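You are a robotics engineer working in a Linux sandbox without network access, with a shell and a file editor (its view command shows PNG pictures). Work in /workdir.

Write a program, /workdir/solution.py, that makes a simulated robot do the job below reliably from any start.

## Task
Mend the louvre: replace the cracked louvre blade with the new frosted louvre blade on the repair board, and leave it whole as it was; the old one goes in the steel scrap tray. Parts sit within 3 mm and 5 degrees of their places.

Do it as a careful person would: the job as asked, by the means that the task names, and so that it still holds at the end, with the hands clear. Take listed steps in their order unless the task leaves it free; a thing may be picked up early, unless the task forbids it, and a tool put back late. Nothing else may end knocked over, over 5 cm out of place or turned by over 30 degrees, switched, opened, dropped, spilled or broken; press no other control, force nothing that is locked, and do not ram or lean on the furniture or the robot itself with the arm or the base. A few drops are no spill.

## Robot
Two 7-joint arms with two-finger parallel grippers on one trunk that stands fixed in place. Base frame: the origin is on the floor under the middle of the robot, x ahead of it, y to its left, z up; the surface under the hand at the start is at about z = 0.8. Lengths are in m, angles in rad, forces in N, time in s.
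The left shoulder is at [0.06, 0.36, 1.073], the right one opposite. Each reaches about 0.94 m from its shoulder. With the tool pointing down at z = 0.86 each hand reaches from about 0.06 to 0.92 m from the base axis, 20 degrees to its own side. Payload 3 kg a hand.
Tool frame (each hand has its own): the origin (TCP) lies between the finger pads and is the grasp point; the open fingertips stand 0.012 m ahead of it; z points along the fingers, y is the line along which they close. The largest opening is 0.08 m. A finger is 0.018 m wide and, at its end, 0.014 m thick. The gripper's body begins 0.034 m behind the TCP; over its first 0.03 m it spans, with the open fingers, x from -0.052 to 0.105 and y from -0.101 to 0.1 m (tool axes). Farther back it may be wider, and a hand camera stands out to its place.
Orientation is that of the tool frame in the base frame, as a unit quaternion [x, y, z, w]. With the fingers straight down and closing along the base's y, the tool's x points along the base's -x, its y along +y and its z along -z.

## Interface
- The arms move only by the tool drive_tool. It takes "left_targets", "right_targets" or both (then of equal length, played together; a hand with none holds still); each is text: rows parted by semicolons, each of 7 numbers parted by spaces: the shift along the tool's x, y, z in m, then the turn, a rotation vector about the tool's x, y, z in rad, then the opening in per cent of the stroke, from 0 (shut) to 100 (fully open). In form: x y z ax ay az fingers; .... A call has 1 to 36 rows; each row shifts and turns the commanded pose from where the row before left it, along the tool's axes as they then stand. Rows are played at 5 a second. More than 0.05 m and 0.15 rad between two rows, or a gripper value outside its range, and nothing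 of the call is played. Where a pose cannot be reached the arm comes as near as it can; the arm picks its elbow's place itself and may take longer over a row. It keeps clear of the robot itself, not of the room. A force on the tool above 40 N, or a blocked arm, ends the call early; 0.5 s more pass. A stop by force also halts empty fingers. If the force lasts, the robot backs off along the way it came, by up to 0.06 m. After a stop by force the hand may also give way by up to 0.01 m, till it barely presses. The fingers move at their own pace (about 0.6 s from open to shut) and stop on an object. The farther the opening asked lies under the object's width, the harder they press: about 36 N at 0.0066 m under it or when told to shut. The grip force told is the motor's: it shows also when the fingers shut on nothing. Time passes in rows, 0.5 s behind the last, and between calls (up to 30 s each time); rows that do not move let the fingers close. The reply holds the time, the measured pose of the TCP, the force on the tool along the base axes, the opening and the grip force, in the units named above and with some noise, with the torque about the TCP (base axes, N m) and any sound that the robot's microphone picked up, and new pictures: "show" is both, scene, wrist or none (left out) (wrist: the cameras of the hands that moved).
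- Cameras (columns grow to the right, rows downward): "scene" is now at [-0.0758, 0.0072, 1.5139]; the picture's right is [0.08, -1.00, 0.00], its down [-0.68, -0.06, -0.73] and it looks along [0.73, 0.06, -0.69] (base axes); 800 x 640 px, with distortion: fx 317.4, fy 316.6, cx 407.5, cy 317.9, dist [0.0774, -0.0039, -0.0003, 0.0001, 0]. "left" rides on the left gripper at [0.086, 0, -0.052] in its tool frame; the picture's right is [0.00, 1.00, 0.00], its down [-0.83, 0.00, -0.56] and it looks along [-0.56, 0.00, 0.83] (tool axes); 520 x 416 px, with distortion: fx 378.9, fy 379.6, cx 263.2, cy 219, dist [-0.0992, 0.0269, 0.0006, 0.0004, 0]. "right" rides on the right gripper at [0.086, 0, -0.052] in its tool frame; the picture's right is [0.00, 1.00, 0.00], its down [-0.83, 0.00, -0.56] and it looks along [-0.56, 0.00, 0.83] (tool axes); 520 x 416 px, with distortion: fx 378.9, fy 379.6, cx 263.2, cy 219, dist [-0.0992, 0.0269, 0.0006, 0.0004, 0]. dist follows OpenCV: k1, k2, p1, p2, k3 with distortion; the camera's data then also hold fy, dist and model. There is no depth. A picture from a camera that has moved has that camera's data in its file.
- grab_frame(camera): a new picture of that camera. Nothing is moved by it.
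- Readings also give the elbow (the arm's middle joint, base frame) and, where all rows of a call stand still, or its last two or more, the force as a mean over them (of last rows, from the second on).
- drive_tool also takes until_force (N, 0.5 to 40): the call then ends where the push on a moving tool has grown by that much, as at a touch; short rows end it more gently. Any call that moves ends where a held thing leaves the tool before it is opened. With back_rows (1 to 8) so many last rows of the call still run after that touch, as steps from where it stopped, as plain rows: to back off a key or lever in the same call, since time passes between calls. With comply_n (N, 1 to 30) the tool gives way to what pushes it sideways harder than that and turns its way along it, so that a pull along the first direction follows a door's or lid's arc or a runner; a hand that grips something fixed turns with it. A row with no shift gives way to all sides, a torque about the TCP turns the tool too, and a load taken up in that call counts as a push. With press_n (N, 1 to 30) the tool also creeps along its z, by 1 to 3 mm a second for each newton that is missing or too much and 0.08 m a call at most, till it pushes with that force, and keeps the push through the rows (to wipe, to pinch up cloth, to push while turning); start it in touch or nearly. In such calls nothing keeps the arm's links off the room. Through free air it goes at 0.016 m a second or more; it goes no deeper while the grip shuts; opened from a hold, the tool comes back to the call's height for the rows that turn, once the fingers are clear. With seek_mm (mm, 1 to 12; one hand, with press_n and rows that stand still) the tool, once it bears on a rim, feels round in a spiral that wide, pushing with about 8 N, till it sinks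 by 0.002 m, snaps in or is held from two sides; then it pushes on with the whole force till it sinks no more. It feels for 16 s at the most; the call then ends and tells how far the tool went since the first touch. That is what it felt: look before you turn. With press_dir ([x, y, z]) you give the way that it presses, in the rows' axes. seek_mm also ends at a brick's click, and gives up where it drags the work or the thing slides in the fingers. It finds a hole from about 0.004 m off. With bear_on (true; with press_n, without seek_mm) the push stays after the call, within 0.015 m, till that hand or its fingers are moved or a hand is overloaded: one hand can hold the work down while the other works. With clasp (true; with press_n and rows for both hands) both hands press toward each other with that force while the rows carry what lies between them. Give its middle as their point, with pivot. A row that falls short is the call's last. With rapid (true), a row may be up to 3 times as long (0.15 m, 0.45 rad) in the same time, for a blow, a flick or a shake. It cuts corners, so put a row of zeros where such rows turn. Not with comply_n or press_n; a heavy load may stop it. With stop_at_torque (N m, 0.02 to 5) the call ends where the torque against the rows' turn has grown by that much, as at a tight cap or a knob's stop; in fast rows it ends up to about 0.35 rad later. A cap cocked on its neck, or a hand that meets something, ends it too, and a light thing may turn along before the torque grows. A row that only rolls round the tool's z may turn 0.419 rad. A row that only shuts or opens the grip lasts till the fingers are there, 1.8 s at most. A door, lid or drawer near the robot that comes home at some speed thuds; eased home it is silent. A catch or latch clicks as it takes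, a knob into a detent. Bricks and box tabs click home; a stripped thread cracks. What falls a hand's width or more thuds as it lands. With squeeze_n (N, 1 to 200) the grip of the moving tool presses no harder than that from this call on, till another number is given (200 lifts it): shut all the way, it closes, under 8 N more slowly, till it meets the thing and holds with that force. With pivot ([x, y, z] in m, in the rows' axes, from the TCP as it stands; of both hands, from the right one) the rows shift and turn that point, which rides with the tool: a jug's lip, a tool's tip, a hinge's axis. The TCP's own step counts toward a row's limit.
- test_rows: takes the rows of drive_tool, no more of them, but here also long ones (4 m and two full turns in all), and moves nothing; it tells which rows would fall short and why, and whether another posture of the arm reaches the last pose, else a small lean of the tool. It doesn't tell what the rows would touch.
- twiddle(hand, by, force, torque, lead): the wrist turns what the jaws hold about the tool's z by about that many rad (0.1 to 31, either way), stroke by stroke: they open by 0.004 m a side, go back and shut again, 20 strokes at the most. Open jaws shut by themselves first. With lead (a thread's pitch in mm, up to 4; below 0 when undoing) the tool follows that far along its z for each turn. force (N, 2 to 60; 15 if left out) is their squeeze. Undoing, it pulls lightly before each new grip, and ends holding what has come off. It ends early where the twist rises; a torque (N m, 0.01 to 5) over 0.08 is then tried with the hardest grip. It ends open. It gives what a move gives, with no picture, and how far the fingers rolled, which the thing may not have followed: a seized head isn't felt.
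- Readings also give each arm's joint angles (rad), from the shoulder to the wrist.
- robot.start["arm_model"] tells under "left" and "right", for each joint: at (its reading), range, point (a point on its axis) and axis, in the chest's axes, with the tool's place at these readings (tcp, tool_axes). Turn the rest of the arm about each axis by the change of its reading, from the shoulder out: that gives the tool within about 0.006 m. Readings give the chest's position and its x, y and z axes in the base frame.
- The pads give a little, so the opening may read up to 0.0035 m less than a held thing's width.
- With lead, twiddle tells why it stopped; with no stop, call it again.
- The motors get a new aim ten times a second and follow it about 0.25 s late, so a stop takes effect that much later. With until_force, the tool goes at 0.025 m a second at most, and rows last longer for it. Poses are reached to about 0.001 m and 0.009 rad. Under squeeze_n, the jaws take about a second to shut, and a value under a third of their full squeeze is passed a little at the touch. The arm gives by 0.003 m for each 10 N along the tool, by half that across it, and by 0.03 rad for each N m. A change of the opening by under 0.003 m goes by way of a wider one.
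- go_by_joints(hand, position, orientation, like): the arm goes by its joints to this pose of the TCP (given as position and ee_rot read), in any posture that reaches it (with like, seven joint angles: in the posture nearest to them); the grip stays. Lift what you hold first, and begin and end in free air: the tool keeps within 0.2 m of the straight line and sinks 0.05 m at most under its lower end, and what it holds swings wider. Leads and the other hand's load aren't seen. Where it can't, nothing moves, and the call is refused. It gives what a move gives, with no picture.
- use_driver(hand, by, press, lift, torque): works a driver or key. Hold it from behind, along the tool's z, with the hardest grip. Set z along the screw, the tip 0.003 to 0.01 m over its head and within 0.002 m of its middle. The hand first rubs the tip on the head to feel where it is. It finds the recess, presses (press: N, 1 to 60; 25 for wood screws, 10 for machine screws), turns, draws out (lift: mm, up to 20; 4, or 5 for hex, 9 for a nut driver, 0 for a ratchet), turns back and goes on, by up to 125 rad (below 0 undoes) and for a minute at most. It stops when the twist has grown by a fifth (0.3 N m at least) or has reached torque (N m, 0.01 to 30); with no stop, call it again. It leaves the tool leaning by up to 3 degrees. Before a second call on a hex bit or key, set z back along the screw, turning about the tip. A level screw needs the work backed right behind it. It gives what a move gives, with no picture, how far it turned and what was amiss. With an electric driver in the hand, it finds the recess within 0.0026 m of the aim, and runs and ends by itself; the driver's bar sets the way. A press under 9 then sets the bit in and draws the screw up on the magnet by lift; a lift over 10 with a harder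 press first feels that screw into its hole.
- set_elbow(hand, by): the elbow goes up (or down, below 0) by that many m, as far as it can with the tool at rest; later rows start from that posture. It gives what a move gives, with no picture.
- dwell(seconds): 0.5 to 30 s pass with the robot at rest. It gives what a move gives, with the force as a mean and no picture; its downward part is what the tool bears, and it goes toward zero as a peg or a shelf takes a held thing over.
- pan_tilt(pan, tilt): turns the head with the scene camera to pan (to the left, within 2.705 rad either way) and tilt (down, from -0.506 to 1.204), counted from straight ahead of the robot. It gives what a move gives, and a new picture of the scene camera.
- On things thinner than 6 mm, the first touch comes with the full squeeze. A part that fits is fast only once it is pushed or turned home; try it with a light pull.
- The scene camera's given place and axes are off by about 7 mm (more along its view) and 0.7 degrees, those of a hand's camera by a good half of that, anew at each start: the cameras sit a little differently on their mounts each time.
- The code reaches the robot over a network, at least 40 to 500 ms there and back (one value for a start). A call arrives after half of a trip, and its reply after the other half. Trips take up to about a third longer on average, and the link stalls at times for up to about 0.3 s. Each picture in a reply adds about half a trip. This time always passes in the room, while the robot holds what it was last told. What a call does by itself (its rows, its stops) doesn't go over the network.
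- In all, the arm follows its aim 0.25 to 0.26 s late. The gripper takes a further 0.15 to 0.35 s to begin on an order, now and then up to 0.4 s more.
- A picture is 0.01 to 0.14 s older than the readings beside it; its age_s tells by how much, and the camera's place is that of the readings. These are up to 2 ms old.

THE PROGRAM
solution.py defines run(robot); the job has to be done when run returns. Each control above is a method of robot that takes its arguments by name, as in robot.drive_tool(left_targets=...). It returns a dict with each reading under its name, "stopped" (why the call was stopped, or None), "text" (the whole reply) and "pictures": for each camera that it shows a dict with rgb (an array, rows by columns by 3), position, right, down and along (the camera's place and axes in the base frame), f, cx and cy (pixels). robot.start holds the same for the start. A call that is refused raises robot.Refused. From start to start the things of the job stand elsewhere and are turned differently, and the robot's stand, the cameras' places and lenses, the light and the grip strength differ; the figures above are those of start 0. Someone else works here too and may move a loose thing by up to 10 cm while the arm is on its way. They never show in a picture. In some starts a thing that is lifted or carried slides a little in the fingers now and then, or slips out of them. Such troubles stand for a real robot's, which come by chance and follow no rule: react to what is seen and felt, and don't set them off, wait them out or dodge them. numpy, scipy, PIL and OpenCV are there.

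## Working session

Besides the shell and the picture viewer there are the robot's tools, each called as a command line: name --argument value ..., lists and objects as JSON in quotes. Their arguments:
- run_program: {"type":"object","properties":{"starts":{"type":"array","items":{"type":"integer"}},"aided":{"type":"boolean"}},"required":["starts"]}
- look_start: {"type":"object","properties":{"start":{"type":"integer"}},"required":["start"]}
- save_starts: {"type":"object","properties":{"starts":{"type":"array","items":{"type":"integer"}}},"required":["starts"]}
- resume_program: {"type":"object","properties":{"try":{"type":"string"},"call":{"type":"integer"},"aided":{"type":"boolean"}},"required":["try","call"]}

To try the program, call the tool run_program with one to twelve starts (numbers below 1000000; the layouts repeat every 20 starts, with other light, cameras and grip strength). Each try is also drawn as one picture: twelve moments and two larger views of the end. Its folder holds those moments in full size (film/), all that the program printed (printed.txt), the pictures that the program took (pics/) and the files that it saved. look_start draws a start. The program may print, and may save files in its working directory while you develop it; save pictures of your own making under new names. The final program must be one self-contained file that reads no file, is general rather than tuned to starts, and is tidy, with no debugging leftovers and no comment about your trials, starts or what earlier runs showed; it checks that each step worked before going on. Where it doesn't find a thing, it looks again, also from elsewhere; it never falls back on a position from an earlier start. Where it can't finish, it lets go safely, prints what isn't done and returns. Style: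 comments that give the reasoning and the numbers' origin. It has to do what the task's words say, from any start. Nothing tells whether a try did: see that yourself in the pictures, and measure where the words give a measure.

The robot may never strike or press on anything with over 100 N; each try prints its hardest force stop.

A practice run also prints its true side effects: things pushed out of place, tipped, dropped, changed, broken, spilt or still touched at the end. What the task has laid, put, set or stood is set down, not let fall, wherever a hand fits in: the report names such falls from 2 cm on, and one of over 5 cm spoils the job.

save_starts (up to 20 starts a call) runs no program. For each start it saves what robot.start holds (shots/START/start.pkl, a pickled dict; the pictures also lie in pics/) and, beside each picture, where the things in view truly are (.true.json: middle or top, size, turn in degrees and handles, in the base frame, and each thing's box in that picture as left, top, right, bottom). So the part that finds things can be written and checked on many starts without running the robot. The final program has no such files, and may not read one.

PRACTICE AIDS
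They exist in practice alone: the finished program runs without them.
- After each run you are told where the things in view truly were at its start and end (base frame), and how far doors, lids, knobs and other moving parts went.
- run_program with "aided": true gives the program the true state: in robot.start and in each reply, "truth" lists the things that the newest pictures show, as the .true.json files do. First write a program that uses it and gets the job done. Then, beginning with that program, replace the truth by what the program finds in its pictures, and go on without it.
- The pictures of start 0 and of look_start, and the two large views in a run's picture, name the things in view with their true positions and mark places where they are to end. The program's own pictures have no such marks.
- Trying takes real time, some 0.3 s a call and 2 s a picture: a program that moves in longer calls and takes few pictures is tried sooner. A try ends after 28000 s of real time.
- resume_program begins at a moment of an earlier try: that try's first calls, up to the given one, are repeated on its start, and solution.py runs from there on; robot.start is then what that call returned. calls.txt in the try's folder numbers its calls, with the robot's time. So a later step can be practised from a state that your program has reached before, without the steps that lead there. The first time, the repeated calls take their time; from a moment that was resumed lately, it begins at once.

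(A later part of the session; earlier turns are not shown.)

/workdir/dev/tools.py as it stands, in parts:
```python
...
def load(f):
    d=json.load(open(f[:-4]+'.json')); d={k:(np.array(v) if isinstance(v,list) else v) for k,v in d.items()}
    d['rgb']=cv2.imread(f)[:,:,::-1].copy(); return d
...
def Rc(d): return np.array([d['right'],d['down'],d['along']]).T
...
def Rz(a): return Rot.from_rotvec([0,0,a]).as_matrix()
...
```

View /workdir/v/a.png

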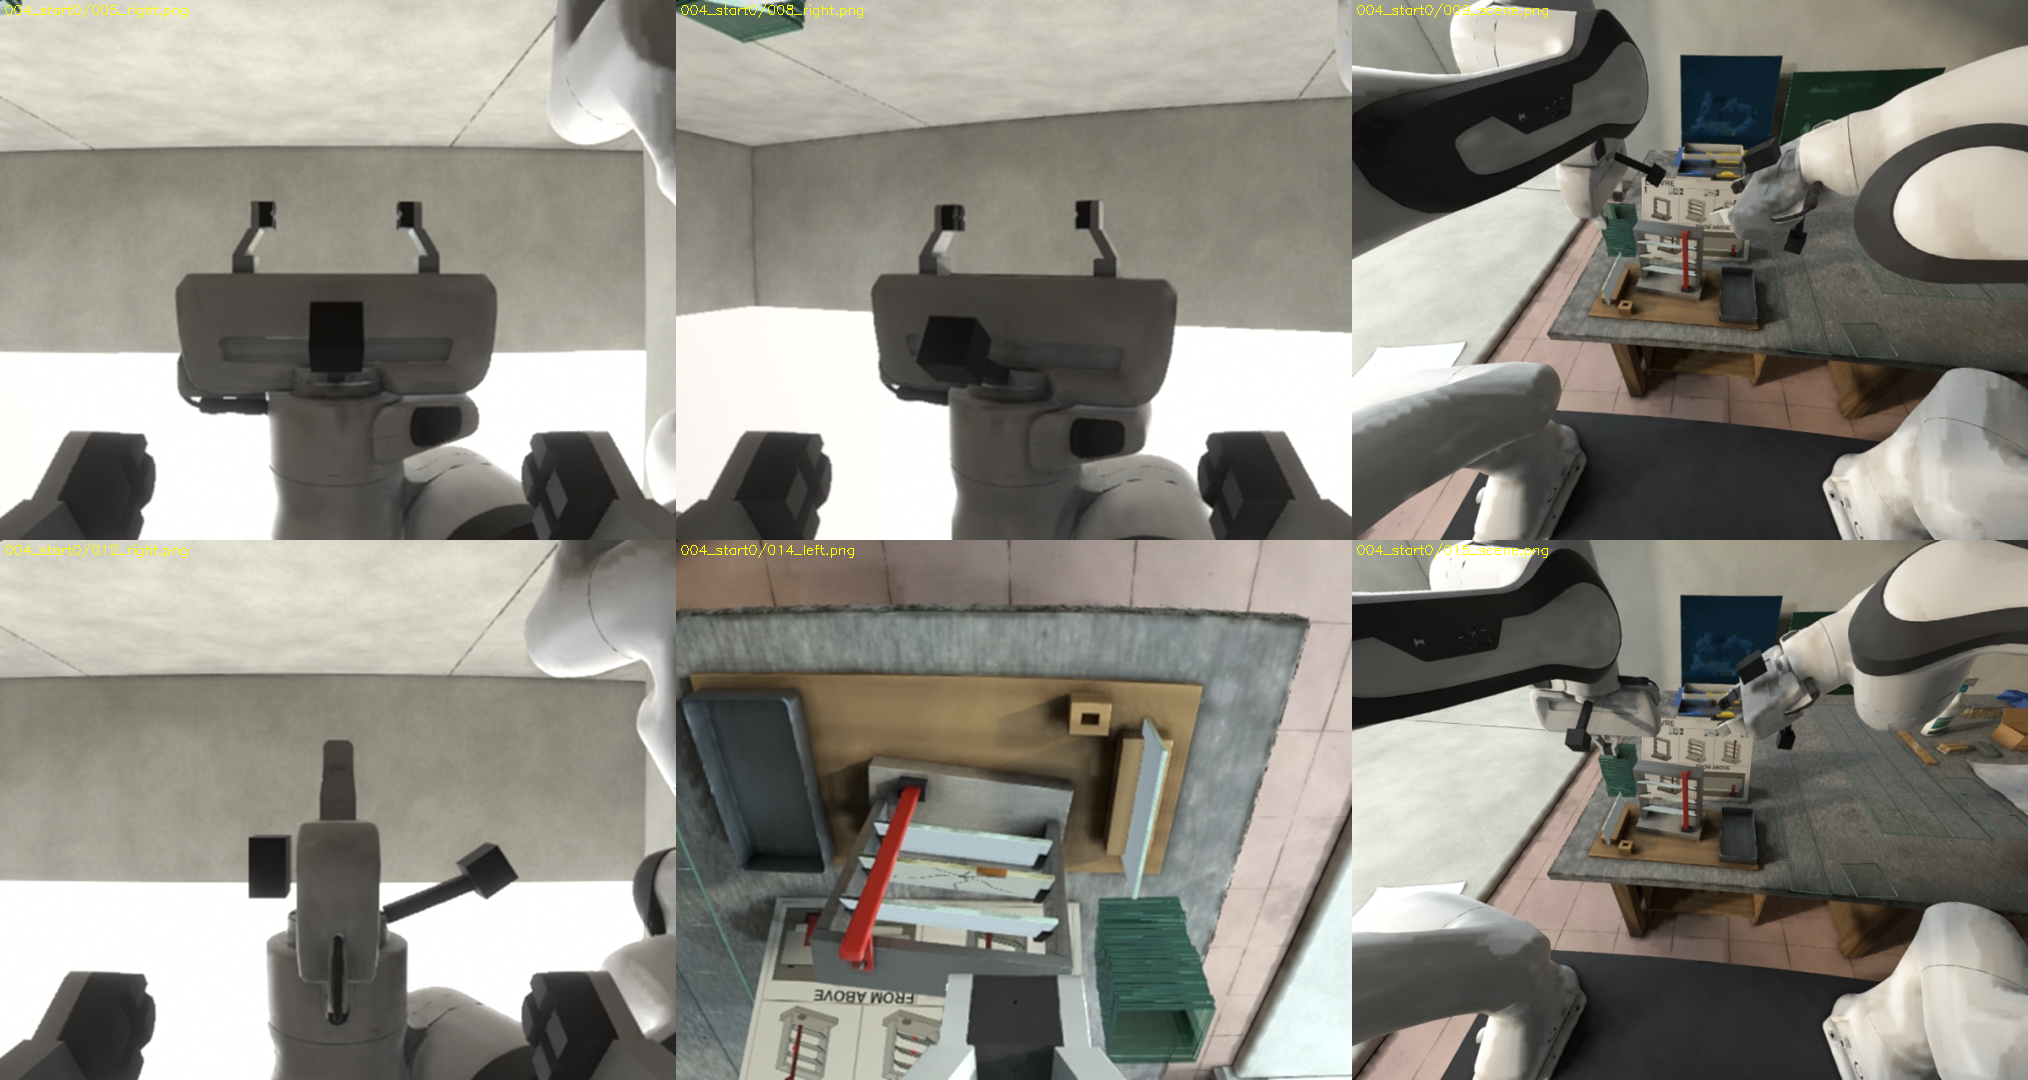

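View /workdir/v/b.png

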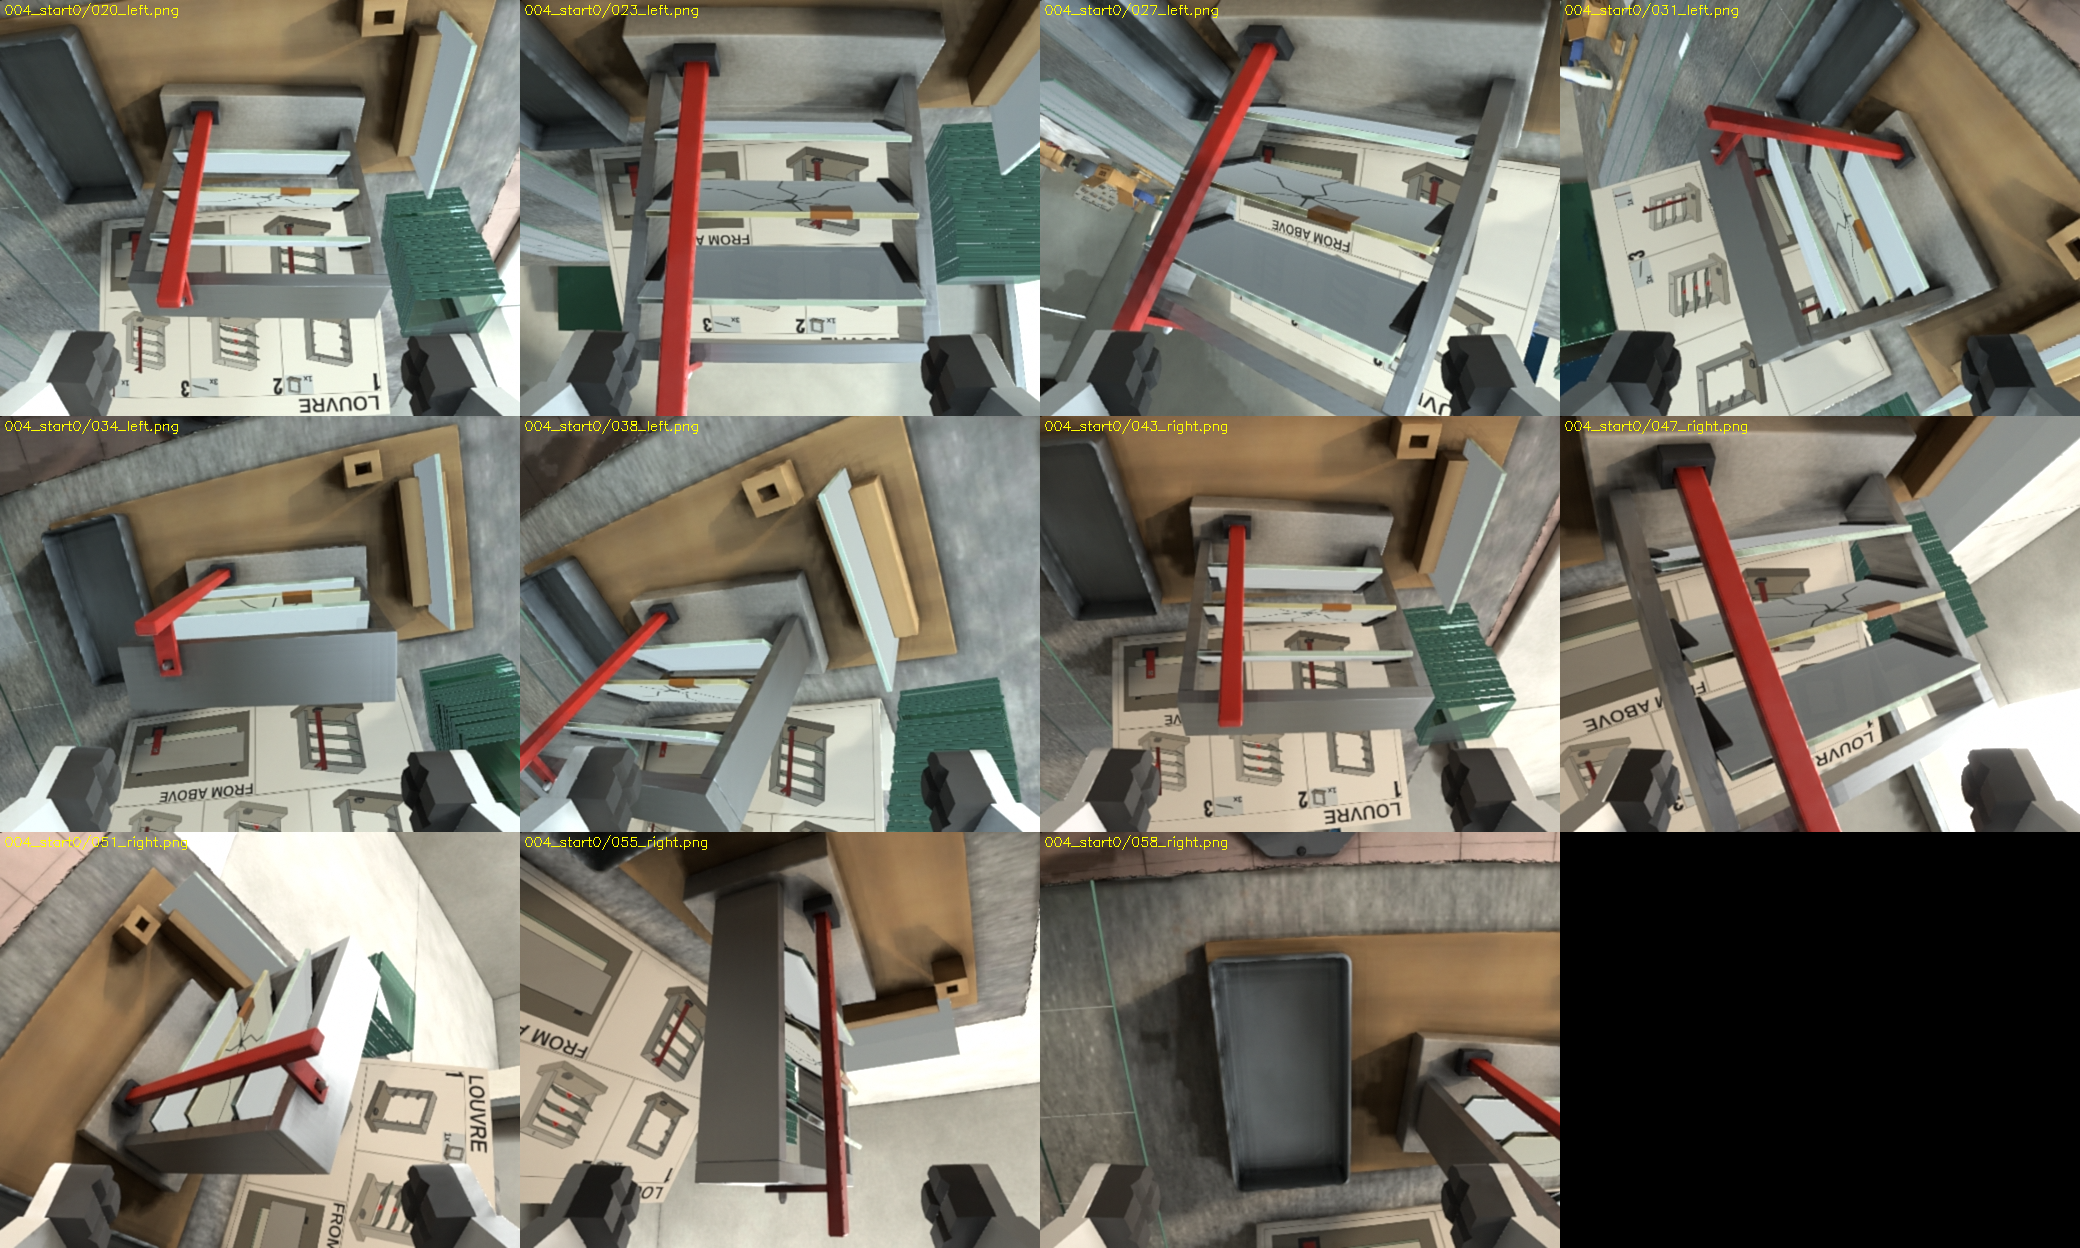

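```bash
cd /workdir; cat > dev/fit0.py <<'EOF'
from tools import *
from scipy.optimize import least_squares
from scipy.ndimage import map_coordinates
import glob
np.set_printoptions(suppress=True,precision=2,linewidth=160)
I3=np.eye(3)
def box(lo,hi,R=I3,o=(0,0,0)):
    lo,hi=np.array(lo,float),np.array(hi,float); return (np.array(o)+R@((lo+hi)/2),np.abs(hi-lo)/2,R)
def place(bs,R,t): return [(R@c+t,h,R@Q) for c,h,Q in bs]
E=[]
for a in range(3):
    for s1 in(-1,1):
        for s2 in(-1,1):
            p=np.zeros(3); p[(a+1)%3]=s1; p[(a+2)%3]=s2; d=np.zeros(3); d[a]=1; E.append((p,d))
def hidden(eye,P,bs,shrink=3e-4):
    h=np.zeros(len(P),bool)
    for c,hf,R in bs:
        o=(eye-c)@R; d=(P-eye)@R; d=np.where(np.abs(d)<1e-12,1e-12,d); hf=np.maximum(hf-shrink,1e-5)
        t1=(-hf-o)/d; t2=(hf-o)/d
        tn=np.minimum(t1,t2).max(1); tf=np.maximum(t1,t2).min(1)
        h|=(tn<tf)&(tn<1)&(tf>0)
    return h
def pr(v,P,e):
    R=Rc(v)@Rot.from_rotvec(e[3:]).as_matrix(); p=v['position']+Rc(v)@e[:3]
    q=(P-p)@R; x=q[:,0]/q[:,2]; y=q[:,1]/q[:,2]; r=x*x+y*y; k1,k2,p1,p2,k3=v['dist']; s=1+k1*r+k2*r*r
    out=np.c_[v['f']*(x*s+2*p1*x*y+p2*(r+2*x*x))+v['cx'],v['fy']*(y*s+p1*(r+2*y*y)+2*p2*x*y)+v['cy']]
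    out[(q[:,2]<0.02)|(r>3)]=-1e3
    return out
def samples(v,bs,e,step=0.003):
    eye=v['position']+Rc(v)@e[:3]
    B,U,Dd=[],[],[]
    for i,(c,h,R) in enumerate(bs):
        o=(eye-c)@R
        for p,d in E:
            if not ((o*p>h)&(p!=0)).any(): continue
            L=2*h@d; n=int(L/step)
            if n<1: continue
            for t in (np.arange(n)+.5)/n*2-1: B.append(i); U.append(p+t*d); Dd.append(d)
    B,U,Dd=np.array(B),np.array(U),np.array(Dd)
    P,T=pts(bs,B,U,Dd); px=pr(v,P,e); H,Wd=v['rgb'].shape[:2]
    ok=~hidden(eye,P,bs)&(px[:,0]>6)&(px[:,0]<Wd-7)&(px[:,1]>6)&(px[:,1]<H-7)
    if Wd==520: ok&=~((px[:,1]>325)&((px[:,0]<130)|(px[:,0]>392)))
    return B[ok],U[ok],Dd[ok]
def pts(bs,B,U,Dd):
    c=np.array([b[0] for b in bs])[B]; h=np.array([b[1] for b in bs])[B]; R=np.array([b[2] for b in bs])[B]
    return c+np.einsum('nij,nj->ni',R,h*U),np.einsum('nij,nj->ni',R,Dd)
def measure(v,P,T,e,r):
    px=pr(v,P,e); t=pr(v,P+T*1e-3,e)-px; t/=np.linalg.norm(t,axis=1)[:,None]+1e-9; n=np.c_[-t[:,1],t[:,0]]
    s=np.arange(-r-1,r+1.01,0.5); img=v.setdefault('fl',cv2.GaussianBlur(v['rgb'].astype(np.float32),(0,0),0.6))
    prof=0
    for a in(-2,-1,0,1,2):
        q=px[:,None]+n[:,None]*s[None,:,None]+a*t[:,None]
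        prof=prof+cv2.remap(img,q[...,0].astype(np.float32),q[...,1].astype(np.float32),cv2.INTER_CUBIC,borderMode=cv2.BORDER_REPLICATE)/5
    g=np.linalg.norm(prof[:,2:]-prof[:,:-2],axis=2); s=s[1:-1]
    pk=(g[:,1:-1]>g[:,:-2])&(g[:,1:-1]>=g[:,2:])&(g[:,1:-1]>6)
    sc=np.where(pk,np.sqrt(g[:,1:-1])*np.exp(-0.5*(s[1:-1]/(0.6*r))**2),0); j=sc.argmax(1)+1; i=np.arange(len(P))
    a,b,c=g[i,j-1],g[i,j],g[i,j+1]; off=s[j]+0.25*(a-c)/np.minimum(a-2*b+c,-1e-6)
    return px+n*off[:,None],n,sc.max(1)>0,b
def draw(v,bs,e,s=2):
    B,U,Dd=samples(v,bs,e,0.0015); P,T=pts(bs,B,U,Dd)
    im=cv2.resize((255*(v['rgb'][:,:,::-1]/255.)**0.8).astype(np.uint8),None,fx=s,fy=s,interpolation=cv2.INTER_CUBIC)
    for x,y in pr(v,P,e): im[int((y+.5)*s),int((x+.5)*s)]=(255,0,255)
    return im
def solve(views,model,x0,free,rs=(6,4,3,2,2,1.5),verbose=True):
    x=dict(x0)
    def err(x,v): return np.array([x[v['cam']+k] for k in 'xyzabc'])*np.array([1e-3]*6)
    for r in rs:
        obs=[]
        for v in views:
            bs=model(x,v); e=err(x,v); B,U,Dd=samples(v,bs,e); P,T=pts(bs,B,U,Dd); m,n,ok,g=measure(v,P,T,e,r)
            obs.append((B[ok],U[ok],Dd[ok],m[ok],n[ok],np.minimum(1,g[ok]/25)))
        def res(z):
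            y=dict(x); y.update(zip(free,z)); out=[]
            for v,(B,U,Dd,m,n,w) in zip(views,obs):
                P,_=pts(model(y,v),B,U,Dd); out.append(((pr(v,P,err(y,v))-m)*n).sum(1)*w)
            return np.concatenate(out+[0.2*(z-np.array([x0[k] for k in free]))*0.3])
        z=np.array([x[k] for k in free],float)
        for it in range(2):
            f=res(z); J=np.array([(res(z+0.01*np.eye(len(z))[i])-f)/0.01 for i in range(len(z))]).T
            dz=np.zeros(len(z))
            for k in range(6):
                w=1/(1+((f+J@dz)/(0.25*r))**2); dz=-np.linalg.solve((J.T*w)@J,(J.T*w)@f)
            z=z+dz
        x.update(zip(free,z))
        if verbose: print(r,len(f),np.median(np.abs(res(z))))
    return x,err
EOF
cat > dev/t2.py <<'EOF'
from fit0 import *
fs=sorted(glob.glob('../runs/004_start0/pics/0[2-5]*.png'))+['../runs/004_start0/pics/014_left.png'][:0]+['../runs/003_start0/pics/%03d_left.png'%i for i in(5,7,9)]
views=[]
for f in fs:
    v=load(f); v['cam']=f.split('_')[-1][0]; v['name']=f; views.append(v)
x0=dict(X=575,Y=140,Z=0,yaw=-7,bu0=-60,bu1=60,bv=112,bz=835,ju0=-19,ju1=33,jv0=92,jv1=102,hz0=1034,hz1=1044,tilt=35,blu=0,blz=930,pitch=56,blv=0,
 ku0=-46.5,ku1=-37,kv0=-70,kv1=-54,kz1=1076,tu1=3.5,tz0=1045,tz1=1050,su0=-53,su1=-30,sv0=-76,sv1=-47,sz=845,rv=81,
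 NX=541,NY=330,Nyaw=-1,NZ=857,Ntilt=0)
for c in 'lr':
    for k in 'xyzabc': x0[c+k]=0
def model(x,v):
    g=lambda *k: np.array([x[a] if isinstance(a,str) else a for a in k])*1e-3
    bs=[box(g('bu0',-x['bv'],809),g('bu1','bv','bz')),box(g('ju0','jv0','bz'),g('ju1','jv1','hz0')),box(g('ju0',-x['jv0'],'bz'),g('ju1',-x['jv1'],'hz0')),
        box(g('ju0',-x['jv1'],'hz0'),g('ju1','jv1','hz1')),box(g('su0','sv0','bz'),g('su1','sv1','sz')),
        box(g('ku0','kv0',835),g('ku1','kv1','kz1')),box(g('ku1','kv0','tz0'),g('tu1','kv1','tz1'))]
    Q=Rot.from_rotvec([0,np.radians(x['tilt']),0]).as_matrix()
    for i in(-1,0,1): bs.append(box(g(-40,-90,-2.5),g(40,90,2.5),Q,g('blu','blv',x['blz']+i*x['pitch'])))
    bs=place(bs,Rz(np.radians(x['yaw'])),g('X','Y','Z'))
    bs.append(box(g(-90,-2.5,-40),g(90,2.5,40),Rz(np.radians(x['Nyaw']))@Rot.from_rotvec([np.radians(x['Ntilt']),0,0]).as_matrix(),g('NX','NY','NZ')))
    return bs
if __name__=='__main__':
    cam=[c+k for c in 'lr' for k in 'xyzabc']
    x,err=solve(views,model,x0,cam+['X','Y','yaw','NX','NY','Nyaw'],rs=(10,8,6,4))
    print({k:round(float(v),2) for k,v in x.items()})
    x,err=solve(views,model,x,[k for k in x if k not in('Z','rv','blu')],rs=(4,3,2,2,1.5,1.5))
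    print({k:round(float(v),2) for k,v in x.items()})
    json.dump(x,open('x2.json','w'))
    ims=[draw(v,model(x,v),err(x,v)) for v in views]
    for j,idx in enumerate([(1,2,7,13),(0,4,8,9)]):
        cv2.imwrite('../v/o%d.png'%j,np.vstack([np.hstack([ims[idx[0]],ims[idx[1]]]),np.hstack([ims[idx[2]],ims[idx[3]]])]))
EOF
cd dev; time python3 t2.py
```

```text
10 22289 0.8590111162575379
8 22290 0.7485809095830604
6 22099 0.6733142281296902
4 21823 0.6005589287349935
{'X': 575.5, 'Y': 140.33, 'Z': 0.0, 'yaw': -7.47, 'bu0': -60.0, 'bu1': 60.0, 'bv': 112.0, 'bz': 835.0, 'ju0': -19.0, 'ju1': 33.0, 'jv0': 92.0, 'jv1': 102.0, 'hz0': 1034.0, 'hz1': 1044.0, 'tilt': 35.0, 'blu': 0.0, 'blz': 930.0, 'pitch': 56.0, 'blv': 0.0, 'ku0': -46.5, 'ku1': -37.0, 'kv0': -70.0, 'kv1': -54.0, 'kz1': 1076.0, 'tu1': 3.5, 'tz0': 1045.0, 'tz1': 1050.0, 'su0': -53.0, 'su1': -30.0, 'sv0': -76.0, 'sv1': -47.0, 'sz': 845.0, 'rv': 81.0, 'NX': 541.18, 'NY': 329.93, 'Nyaw': -0.99, 'NZ': 857.0, 'Ntilt': 0.0, 'lx': 0.45, 'ly': 2.55, 'lz': -0.94, 'la': 9.11, 'lb': -1.6, 'lc': -8.56, 'rx': -0.82, 'ry': -0.02, 'rz': 1.26, 'ra': -0.6, 'rb': 11.83, 'rc': -0.45}
4 21846 0.35606484549021733
3 21715 0.3328251441611879
2 21312 0.3120272047971321
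2 21313 0.3116420339199744
1.5 20896 0.29530710734191556
1.5 20848 0.29443393151023955
{'X': 575.49, 'Y': 140.43, 'Z': 0.0, 'yaw': -7.46, 'bu0': -60.12, 'bu1': 59.2, 'bv': 111.94, 'bz': 832.91, 'ju0': -19.99, 'ju1': 33.55, 'jv0': 91.96, 'jv1': 103.41, 'hz0': 1033.36, 'hz1': 1044.85, 'tilt': 34.97, 'blu': 0.0, 'blz': 928.94, 'pitch': 56.09, 'blv': -0.16, 'ku0': -46.37, 'ku1': -37.27, 'kv0': -69.44, 'kv1': -54.68, 'kz1': 1074.58, 'tu1': 3.09, 'tz0': 1045.63, 'tz1': 1050.38, 'su0': -53.15, 'su1': -30.19, 'sv0': -76.66, 'sv1': -47.55, 'sz': 845.35, 'rv': 81.0, 'NX': 540.63, 'NY': 331.05, 'Nyaw': -0.95, 'NZ': 855.73, 'Ntilt': -0.02, 'lx': 0.31, 'ly': 1.1, 'lz': -2.32, 'la': 7.08, 'lb': -0.2, 'lc': -9.55, 'rx': -0.38, 'ry': -1.24, 'rz': 0.04, 'ra': -2.01, 'rb': 10.29, 'rc': -1.21}
real	0m21.759s
user	0m24.238s
sys	0m0.431s
```

View /workdir/v/o0.png

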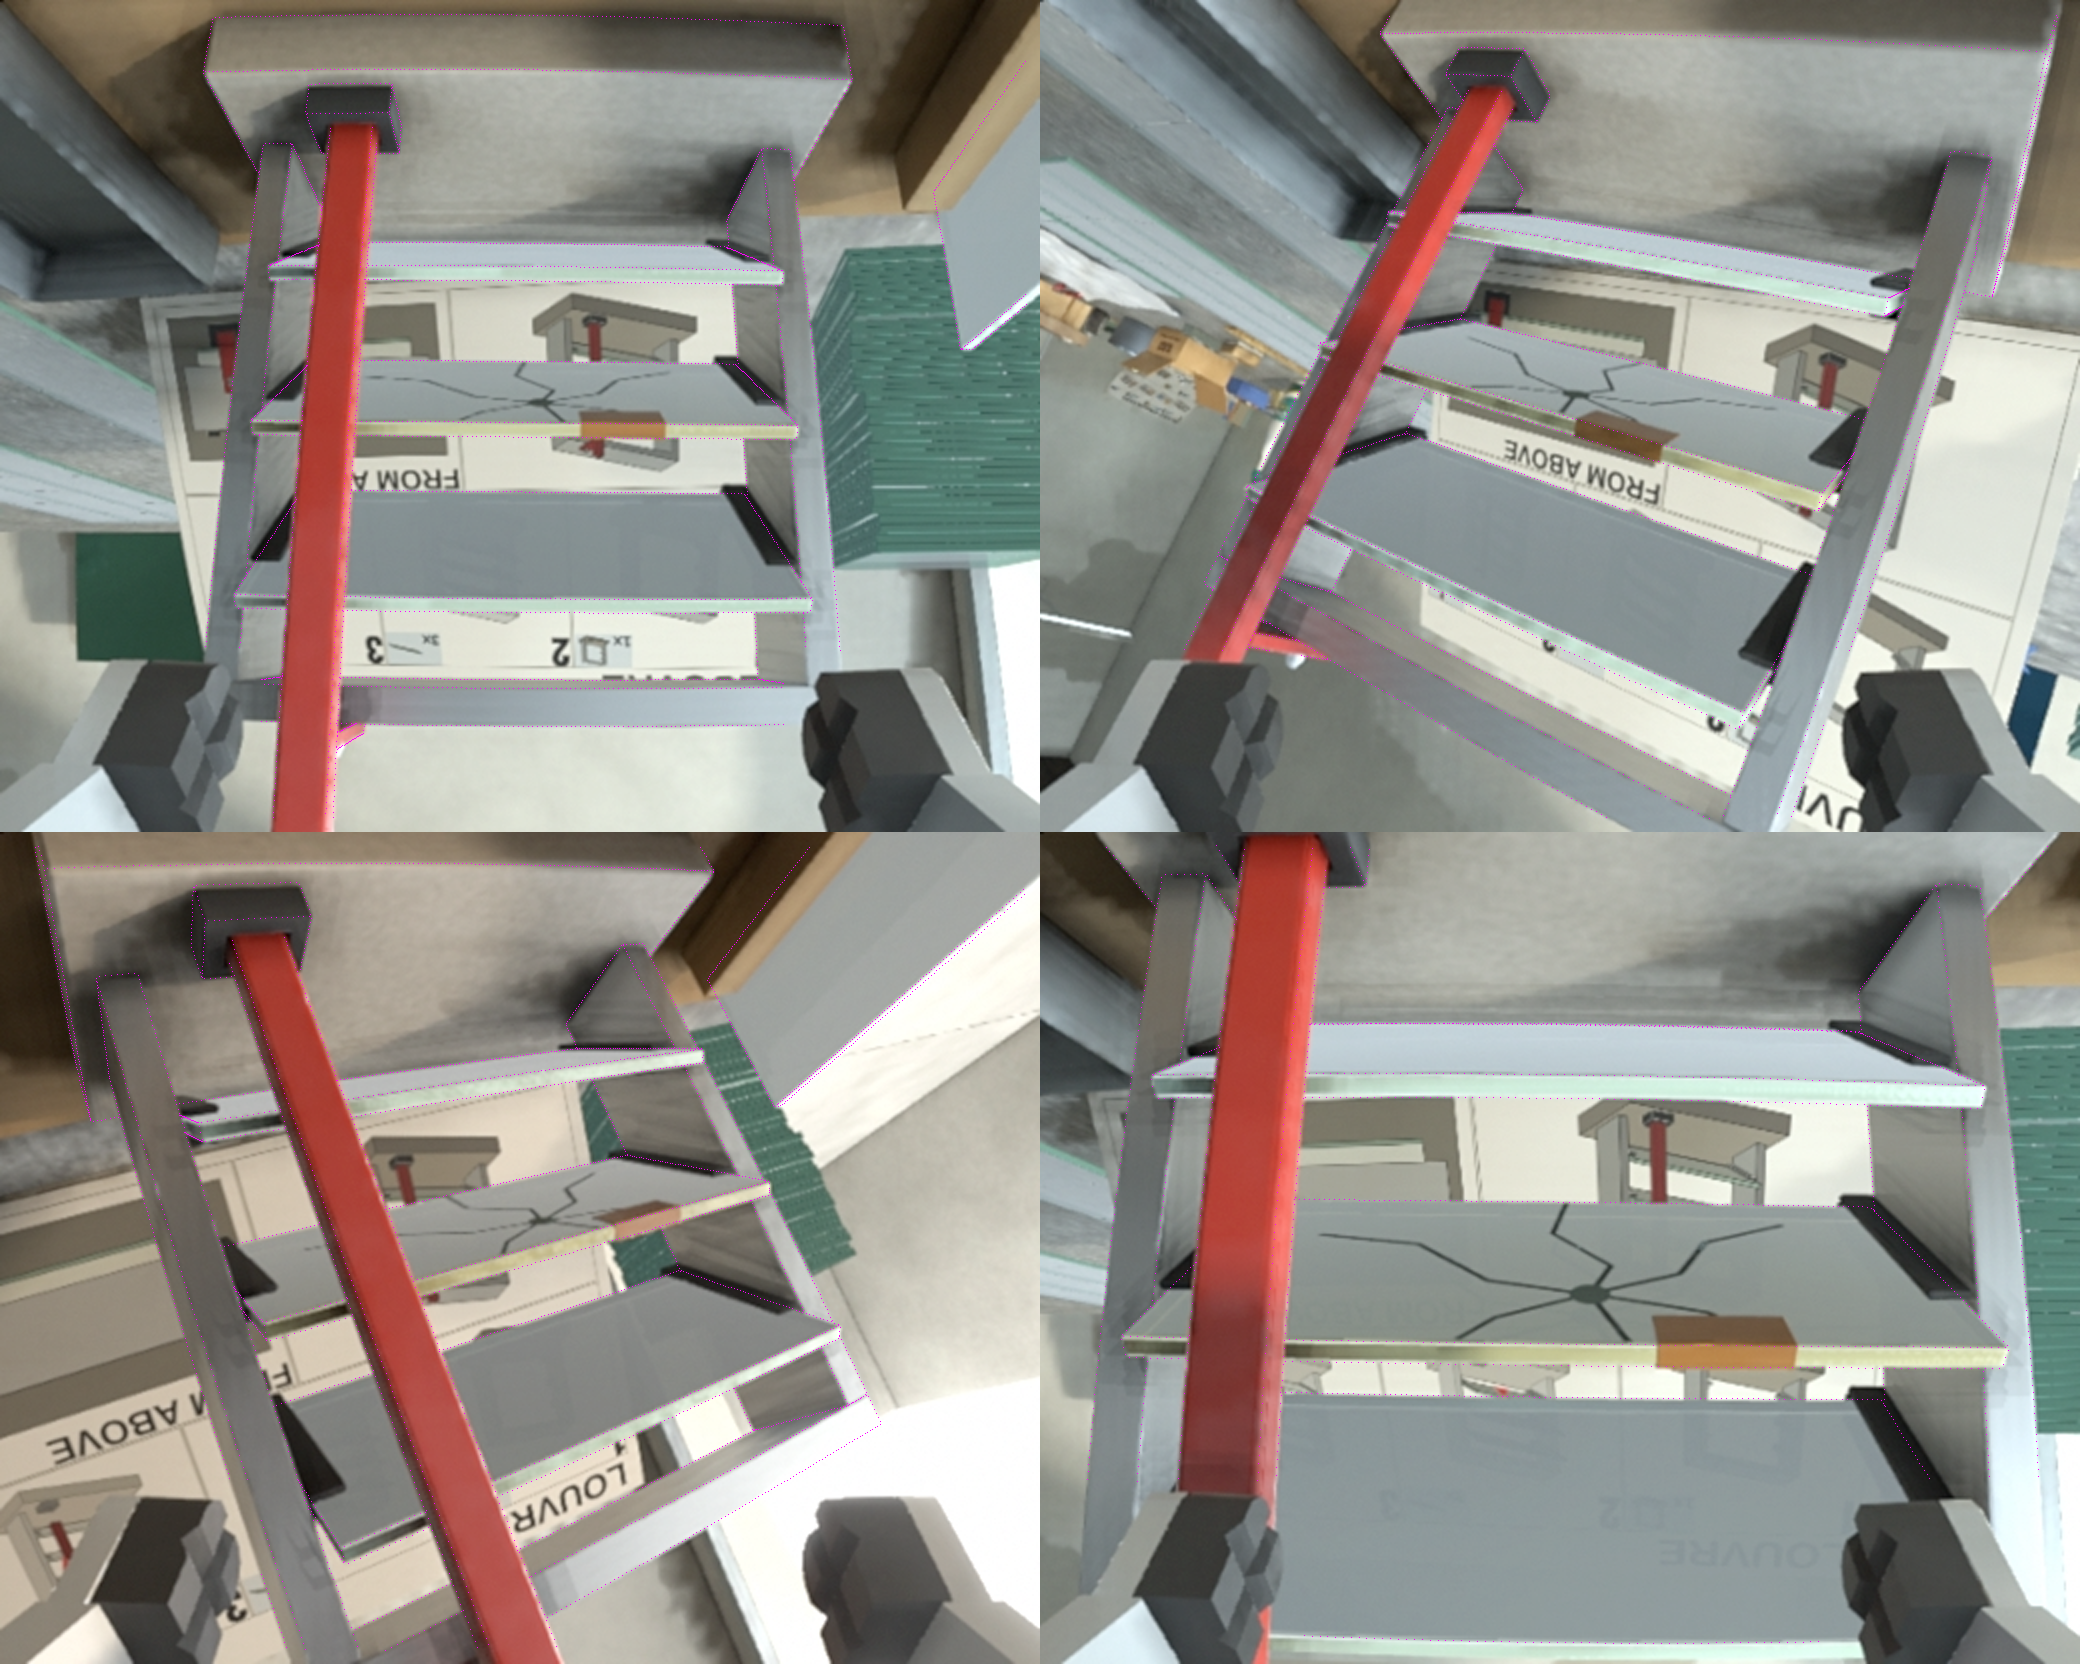

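```bash
cd /workdir; cat > dev/kin.py <<'EOF'
import numpy as np, pickle, json
from scipy.spatial.transform import Rotation as Rot
np.set_printoptions(suppress=True,precision=2,linewidth=160)
def Rz(a): return Rot.from_rotvec([0,0,a]).as_matrix()
def Ry(a): return Rot.from_rotvec([0,a,0]).as_matrix()
def Rx(a): return Rot.from_rotvec([a,0,0]).as_matrix()
class Kin:
    def __init__(s,start,n):
        m=start['arm_model'][n]; s.at=np.array(m['at']); s.lim=np.array(m['range']); s.pt=np.array(m['point'])+start['chest position']; s.ax=np.array(m['axis']); s.ax/=np.linalg.norm(s.ax,axis=1)[:,None]
        s.tcp=np.array(m['tcp'])+start['chest position']; s.R=np.array(m['tool_axes']).T
    def fk(s,q):
        R=np.eye(3); t=np.zeros(3); P=[];A=[]
        Qs=Rot.from_rotvec(s.ax*(q-s.at)[:,None]).as_matrix()
        for i in range(7):
            P.append(R@s.pt[i]+t); A.append(R@s.ax[i]); t=t+R@(s.pt[i]-Qs[i]@s.pt[i]); R=R@Qs[i]
        p=R@s.tcp+t; P=np.array(P); A=np.array(A)
        return p,R@s.R,np.r_[np.cross(A,p-P).T,A.T],P
    def ik(s,p,R,q):
        q=np.array(q,float); mid=s.lim.mean(1); half=(s.lim[:,1]-s.lim[:,0])/2
        for it in range(80):
            a,B,J,P=s.fk(q); e=np.r_[p-a,Rot.from_matrix(R@B.T).as_rotvec()]
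            Ji=J.T@np.linalg.inv(J@J.T+1e-3*np.eye(6)); z=(q-mid)/half
            dq=Ji@e+(np.eye(7)-Ji@J)@(-0.5*z**3)*(it<65); dq*=min(1,0.4/np.abs(dq).max()); q=np.clip(q+dq,s.lim[:,0],s.lim[:,1])
        return q,np.linalg.norm(e),np.min(np.minimum(q-s.lim[:,0],s.lim[:,1]-q)),P
def layout(i):
    t=json.load(open(f'/workdir/shots/{i}/pics/000_scene.true.json'))['things']
    g=lambda n:[x for x in t if x['name']==n]
    fr=g('louvre frame')[0]; nb=[b for b in g('frosted louvre blade') if b['tilt']>80][0]; tr=g('steel scrap tray')[0]
    return np.array(fr['centre'])*[1,1,0],np.radians(fr['yaw']+90),np.array(nb['centre']),np.radians(nb['yaw']),np.array(tr['top']),np.radians(tr['yaw']+90)
def axes(z,y):
    z=np.array(z,float);y=np.array(y,float); return np.array([np.cross(y,z),y,z]).T
if __name__=='__main__':
    st=pickle.load(open('/workdir/shots/0/start.pkl','rb'))
    c,s_=np.cos(np.radians(35)),np.sin(np.radians(35))
    for n in('left','right'):
        K=Kin(st,n)
        for sg in(1,-1):
            print(n,'camera','left' if sg>0 else 'right')
            for i in(0,1,4,6,10,11,13,14,15,17,18):
                C,yaw,*_=layout(i); F=Rz(yaw); R=F@axes([c,0,-s_],[sg*s_,0,sg*c]); o=F@[-c,0,s_]
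                best=None
                for q7 in(-2.5,-0.8,1):
                  for q1 in(-1,0,1):
                    q0=K.at.copy(); q0[6]=q7; q0[0]=q1;q0[2]=-q1
                    r=K.ik(C+[0,0,.93]+0.12*o,R,q0)
                    if r[1]<2e-3 and(best is None or r[2]>best[2]): best=r
                if best is None: print(i,'none'); continue
                r2=K.ik(C+[0,0,.93]+0.03*o,R,best[0])
                print(i,best[0],round(best[2],2),'elbow',best[3][3],'wrist',best[3][4],'|',r2[0],round(r2[2],2))
EOF
cd dev; time python3 kin.py
```

```text
left camera left
0 [ 1.03 -0.31 -0.6   2.68 -2.16  0.45  0.69] 0.36 elbow [0.08 0.41 1.4 ] wrist [0.35 0.24 1.16] | [ 0.08  0.07  0.33  2.42 -2.43  0.38  1.04] 0.43
1 [ 0.66  0.15  0.54  2.23 -1.21  1.16  0.69] 0.81 elbow [0.13 0.26 1.38] wrist [ 0.23 -0.06  1.16] | [ 0.78  0.26  0.25  2.2  -1.35  1.02  0.74] 0.84
4 [ 0.6  -0.41  0.52  2.78 -1.57  0.46  0.66] 0.26 elbow [-0.01  0.36  1.39] wrist [0.18 0.1  1.16] | [ 0.53 -0.05  0.47  2.59 -1.94  0.57  0.89] 0.45
6 [-0.59 -1.16  1.67  2.47  2.02  0.31 -2.32] 0.56 elbow [-0.14  0.13  1.19] wrist [ 0.21 -0.    1.06] | [-0.87 -1.3   1.79  2.25  2.2   0.38 -2.42] 0.43
10 [ 0.77 -0.49  0.57  2.85 -1.2   0.66  0.58] 0.19 elbow [-0.03  0.39  1.38] wrist [0.11 0.1  1.16] | [ 0.49 -0.18  0.63  2.71 -1.65  0.65  0.86] 0.33
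11 [-0.81 -1.02  1.77  2.44  1.49  0.08 -1.75] 0.6 elbow [-0.07  0.1   1.22] wrist [0.27 0.02 1.05] | [-1.09 -1.23  1.87  2.19  1.86  0.19 -2.02] 0.49
13 [ 0.68 -0.12  0.57  2.53 -1.47  0.71  0.64] 0.51 elbow [0.06 0.31 1.4 ] wrist [0.17 0.01 1.16] | [ 0.65  0.15  0.48  2.37 -1.74  0.73  0.76] 0.66
14 [ 0.49  0.03  0.6   2.37 -1.16  1.13  0.71] 0.67 elbow [0.1  0.28 1.39] wrist [ 0.25 -0.01  1.16] | [ 0.61  0.16  0.32  2.34 -1.35  1.01  0.79] 0.7
15 [ 0.83 -0.55  0.55  2.89 -0.91  0.92  0.6 ] 0.14 elbow [-0.04  0.41  1.38] wrist [0.1  0.12 1.16] | [ 0.41 -0.35  0.68  2.86 -1.3   0.72  0.81] 0.18
17 [ 1.32 -0.78 -1.22  2.79 -2.37  0.49  0.21] 0.25 elbow [0.08 0.57 1.32] wrist [0.35 0.35 1.13] | [ 1.77 -0.9  -1.63  2.58 -2.51  0.65  0.19] 0.35
18 [ 0.73 -0.47  0.45  2.85 -1.47  0.52  0.62] 0.19 elbow [-0.02  0.38  1.39] wrist [0.15 0.12 1.16] | [ 0.58 -0.12  0.44  2.66 -1.88  0.58  0.9 ] 0.37
left camera right
0 [-0.74 -1.02  1.56  2.63  2.25  0.28  0.45] 0.4 elbow [-0.08  0.12  1.24] wrist [0.28 0.1  1.09] | [-1.08 -1.14  1.75  2.42  2.42  0.39  0.35] 0.44
1 [ 0.53  0.16  0.68  2.23 -1.22  1.19 -2.45] 0.81 elbow [0.13 0.26 1.37] wrist [ 0.23 -0.06  1.16] | [ 0.64  0.27  0.4   2.2  -1.38  1.06 -2.39] 0.84
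4 [ 0.59 -0.41  0.52  2.78 -1.57  0.46 -2.48] 0.26 elbow [-0.01  0.36  1.39] wrist [0.18 0.1  1.16] | [ 0.43 -0.06  0.57  2.59 -1.94  0.56 -2.25] 0.45
6 [-0.61 -1.02  1.69  2.44  2.08  0.19  0.68] 0.6 elbow [-0.12  0.13  1.23] wrist [ 0.21 -0.01  1.07] | [-0.91 -1.16  1.84  2.22  2.25  0.27  0.58] 0.57
10 [ 0.99 -0.44  0.36  2.84 -1.28  0.76 -2.52] 0.2 elbow [0.   0.4  1.39] wrist [0.11 0.1  1.16] | [ 0.53 -0.17  0.6   2.71 -1.65  0.66 -2.28] 0.33
11 [-0.8  -1.08  1.75  2.44  1.53  0.13  1.38] 0.6 elbow [-0.08  0.1   1.21] wrist [0.27 0.02 1.05] | [-1.14 -1.11  1.94  2.17  1.87  0.08  1.02] 0.61
13 [ 0.71 -0.12  0.54  2.53 -1.47  0.71 -2.5 ] 0.51 elbow [0.06 0.31 1.4 ] wrist [0.17 0.01 1.16] | [ 0.73  0.14  0.4   2.37 -1.74  0.72 -2.38] 0.66
14 [ 0.45  0.03  0.65  2.36 -1.16  1.13 -2.43] 0.67 elbow [0.1  0.28 1.39] wrist [ 0.25 -0.01  1.16] | [ 0.49  0.17  0.43  2.34 -1.36  1.03 -2.35] 0.7
15 [ 1.15 -0.48  0.23  2.87 -1.05  1.06 -2.45] 0.16 elbow [0.01 0.42 1.39] wrist [0.11 0.11 1.16] | [ 0.71 -0.3   0.38  2.85 -1.36  0.82 -2.3 ] 0.19
17 [ 1.13 -0.51 -0.98  2.73 -2.53  0.31 -2.55] 0.31 elbow [0.07 0.49 1.37] wrist [0.36 0.33 1.16] | [ 1.81 -0.59 -1.62  2.53 -2.6   0.48 -2.61] 0.26
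18 [ 0.8  -0.45  0.38  2.85 -1.49  0.55 -2.51] 0.19 elbow [-0.01  0.39  1.39] wrist [0.15 0.12 1.16] | [ 0.45 -0.13  0.58  2.66 -1.88  0.57 -2.24] 0.37
right camera left
0 [ 0.72  0.36  0.36  1.95 -1.38  0.99 -2.62] 1.02 elbow [ 0.18 -0.22  1.34] wrist [0.32 0.09 1.15] | [ 0.87  0.51  0.07  1.83 -1.42  0.83 -2.61] 1.04
1 [-0.35 -1.01  1.54  2.73  2.21  0.2   0.56] 0.3 elbow [-0.16 -0.19  1.24] wrist [ 0.17 -0.07  1.08] | [-0.72 -1.14  1.74  2.53  2.43  0.35  0.41] 0.44
4 [ 0.88 -0.19  0.45  2.59 -1.03  1.11 -2.41] 0.45 elbow [ 0.04 -0.33  1.4 ] wrist [ 0.14 -0.03  1.17] | [ 0.61 -0.05  0.5   2.59 -1.28  0.98 -2.29] 0.45
6 [ 0.75 -0.05  0.25  2.45 -1.25  0.99 -2.47] 0.58 elbow [ 0.09 -0.3   1.39] wrist [ 0.27 -0.04  1.16] | [ 0.6   0.13  0.22  2.38 -1.47  0.89 -2.37] 0.65
10 [ 0.95 -0.25  0.49  2.64 -1.03  1.05 -2.43] 0.39 elbow [ 0.02 -0.34  1.4 ] wrist [ 0.1  -0.04  1.16] | [ 0.65 -0.08  0.57  2.63 -1.31  0.93 -2.3 ] 0.41
11 [ 0.77  0.06  0.08  2.33 -1.56  0.69 -2.55] 0.71 elbow [ 0.13 -0.28  1.38] wrist [ 0.34 -0.04  1.16] | [ 0.82  0.29 -0.1   2.15 -1.71  0.58 -2.46] 0.89
13 [ 1.09 -0.48  0.17  2.88 -1.11  1.04 -2.46] 0.16 elbow [ 0.01 -0.42  1.39] wrist [ 0.14 -0.12  1.16] | [ 0.62 -0.28  0.35  2.84 -1.42  0.8  -2.29] 0.2
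14 [-0.49 -1.02  1.61  2.56  2.21  0.26  0.5 ] 0.47 elbow [-0.14 -0.16  1.24] wrist [ 0.19 -0.02  1.08] | [-0.81 -1.14  1.78  2.35  2.38  0.36  0.4 ] 0.48
15 [ 0.8  -0.18  0.55  2.58 -1.35  0.78 -2.5 ] 0.45 elbow [ 0.04 -0.32  1.4 ] wrist [ 0.13 -0.02  1.16] | [ 0.68  0.08  0.51  2.46 -1.65  0.78 -2.35] 0.58
17 [ 0.86  0.59  0.36  1.6  -1.27  1.27 -2.65] 1.0 elbow [ 0.19 -0.16  1.29] wrist [0.31 0.19 1.15] | [ 0.89  0.68  0.17  1.55 -1.27  1.1  -2.65] 1.0
18 [ 0.88 -0.18  0.5   2.57 -1.01  1.12 -2.4 ] 0.47 elbow [ 0.04 -0.32  1.4 ] wrist [ 0.12 -0.02  1.17] | [ 0.63 -0.03  0.54  2.57 -1.27  1.   -2.29] 0.46
right camera right
0 [ 0.81  0.35  0.26  1.96 -1.36  0.97  0.51] 1.08 elbow [ 0.17 -0.21  1.34] wrist [0.32 0.09 1.15] | [ 0.99  0.51 -0.09  1.83 -1.36  0.77  0.52] 1.2
1 [-0.33 -1.17  1.57  2.77  2.12  0.32 -2.39] 0.26 elbow [-0.19 -0.19  1.2 ] wrist [ 0.17 -0.08  1.07] | [-0.68 -1.31  1.74  2.57  2.35  0.46 -2.54] 0.42
4 [ 0.69 -0.22  0.63  2.59 -1.    1.07  0.71] 0.44 elbow [ 0.03 -0.32  1.4 ] wrist [ 0.14 -0.03  1.16] | [ 0.51 -0.05  0.6   2.59 -1.28  0.98  0.85] 0.45
6 [ 0.71 -0.05  0.28  2.45 -1.25  0.99  0.68] 0.58 elbow [ 0.09 -0.3   1.39] wrist [ 0.27 -0.04  1.16] | [ 0.63  0.13  0.19  2.38 -1.47  0.89  0.77] 0.65
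10 [ 0.71 -0.3   0.73  2.65 -0.97  0.99  0.67] 0.39 elbow [-0.   -0.34  1.39] wrist [ 0.09 -0.04  1.16] | [ 0.52 -0.09  0.7   2.63 -1.3   0.92  0.84] 0.41
11 [ 0.65  0.06  0.2   2.33 -1.57  0.69  0.59] 0.71 elbow [ 0.13 -0.29  1.38] wrist [ 0.34 -0.04  1.16] | [ 0.66  0.29  0.07  2.15 -1.73  0.62  0.68] 0.88
13 [ 0.78 -0.53  0.47  2.89 -1.    0.91  0.61] 0.14 elbow [-0.03 -0.4   1.38] wrist [ 0.13 -0.13  1.16] | [ 0.35 -0.32  0.61  2.84 -1.38  0.72  0.83] 0.2
14 [ 0.99 -0.19 -0.21  2.59 -2.16  0.36  0.79] 0.45 elbow [ 0.09 -0.35  1.4 ] wrist [ 0.31 -0.12  1.17] | [-0.15  0.18  0.89  2.38 -2.33  0.46  0.86] 0.54
15 [ 0.7  -0.19  0.64  2.59 -1.34  0.76  0.64] 0.45 elbow [ 0.03 -0.32  1.4 ] wrist [ 0.13 -0.02  1.16] | [ 0.64  0.08  0.55  2.46 -1.65  0.78  0.79] 0.58
17 [ 1.12  0.56  0.03  1.61 -1.11  1.16  0.46] 1.17 elbow [ 0.16 -0.15  1.3 ] wrist [0.31 0.19 1.15] | [ 1.1   0.68 -0.1   1.56 -1.12  1.    0.45] 1.05
18 [ 0.7  -0.2   0.67  2.57 -0.98  1.09  0.72] 0.46 elbow [ 0.03 -0.32  1.4 ] wrist [ 0.12 -0.02  1.16] | [ 0.55 -0.04  0.62  2.57 -1.27  1.    0.85] 0.46
real	0m26.075s
user	0m25.979s
sys	0m0.120s
```

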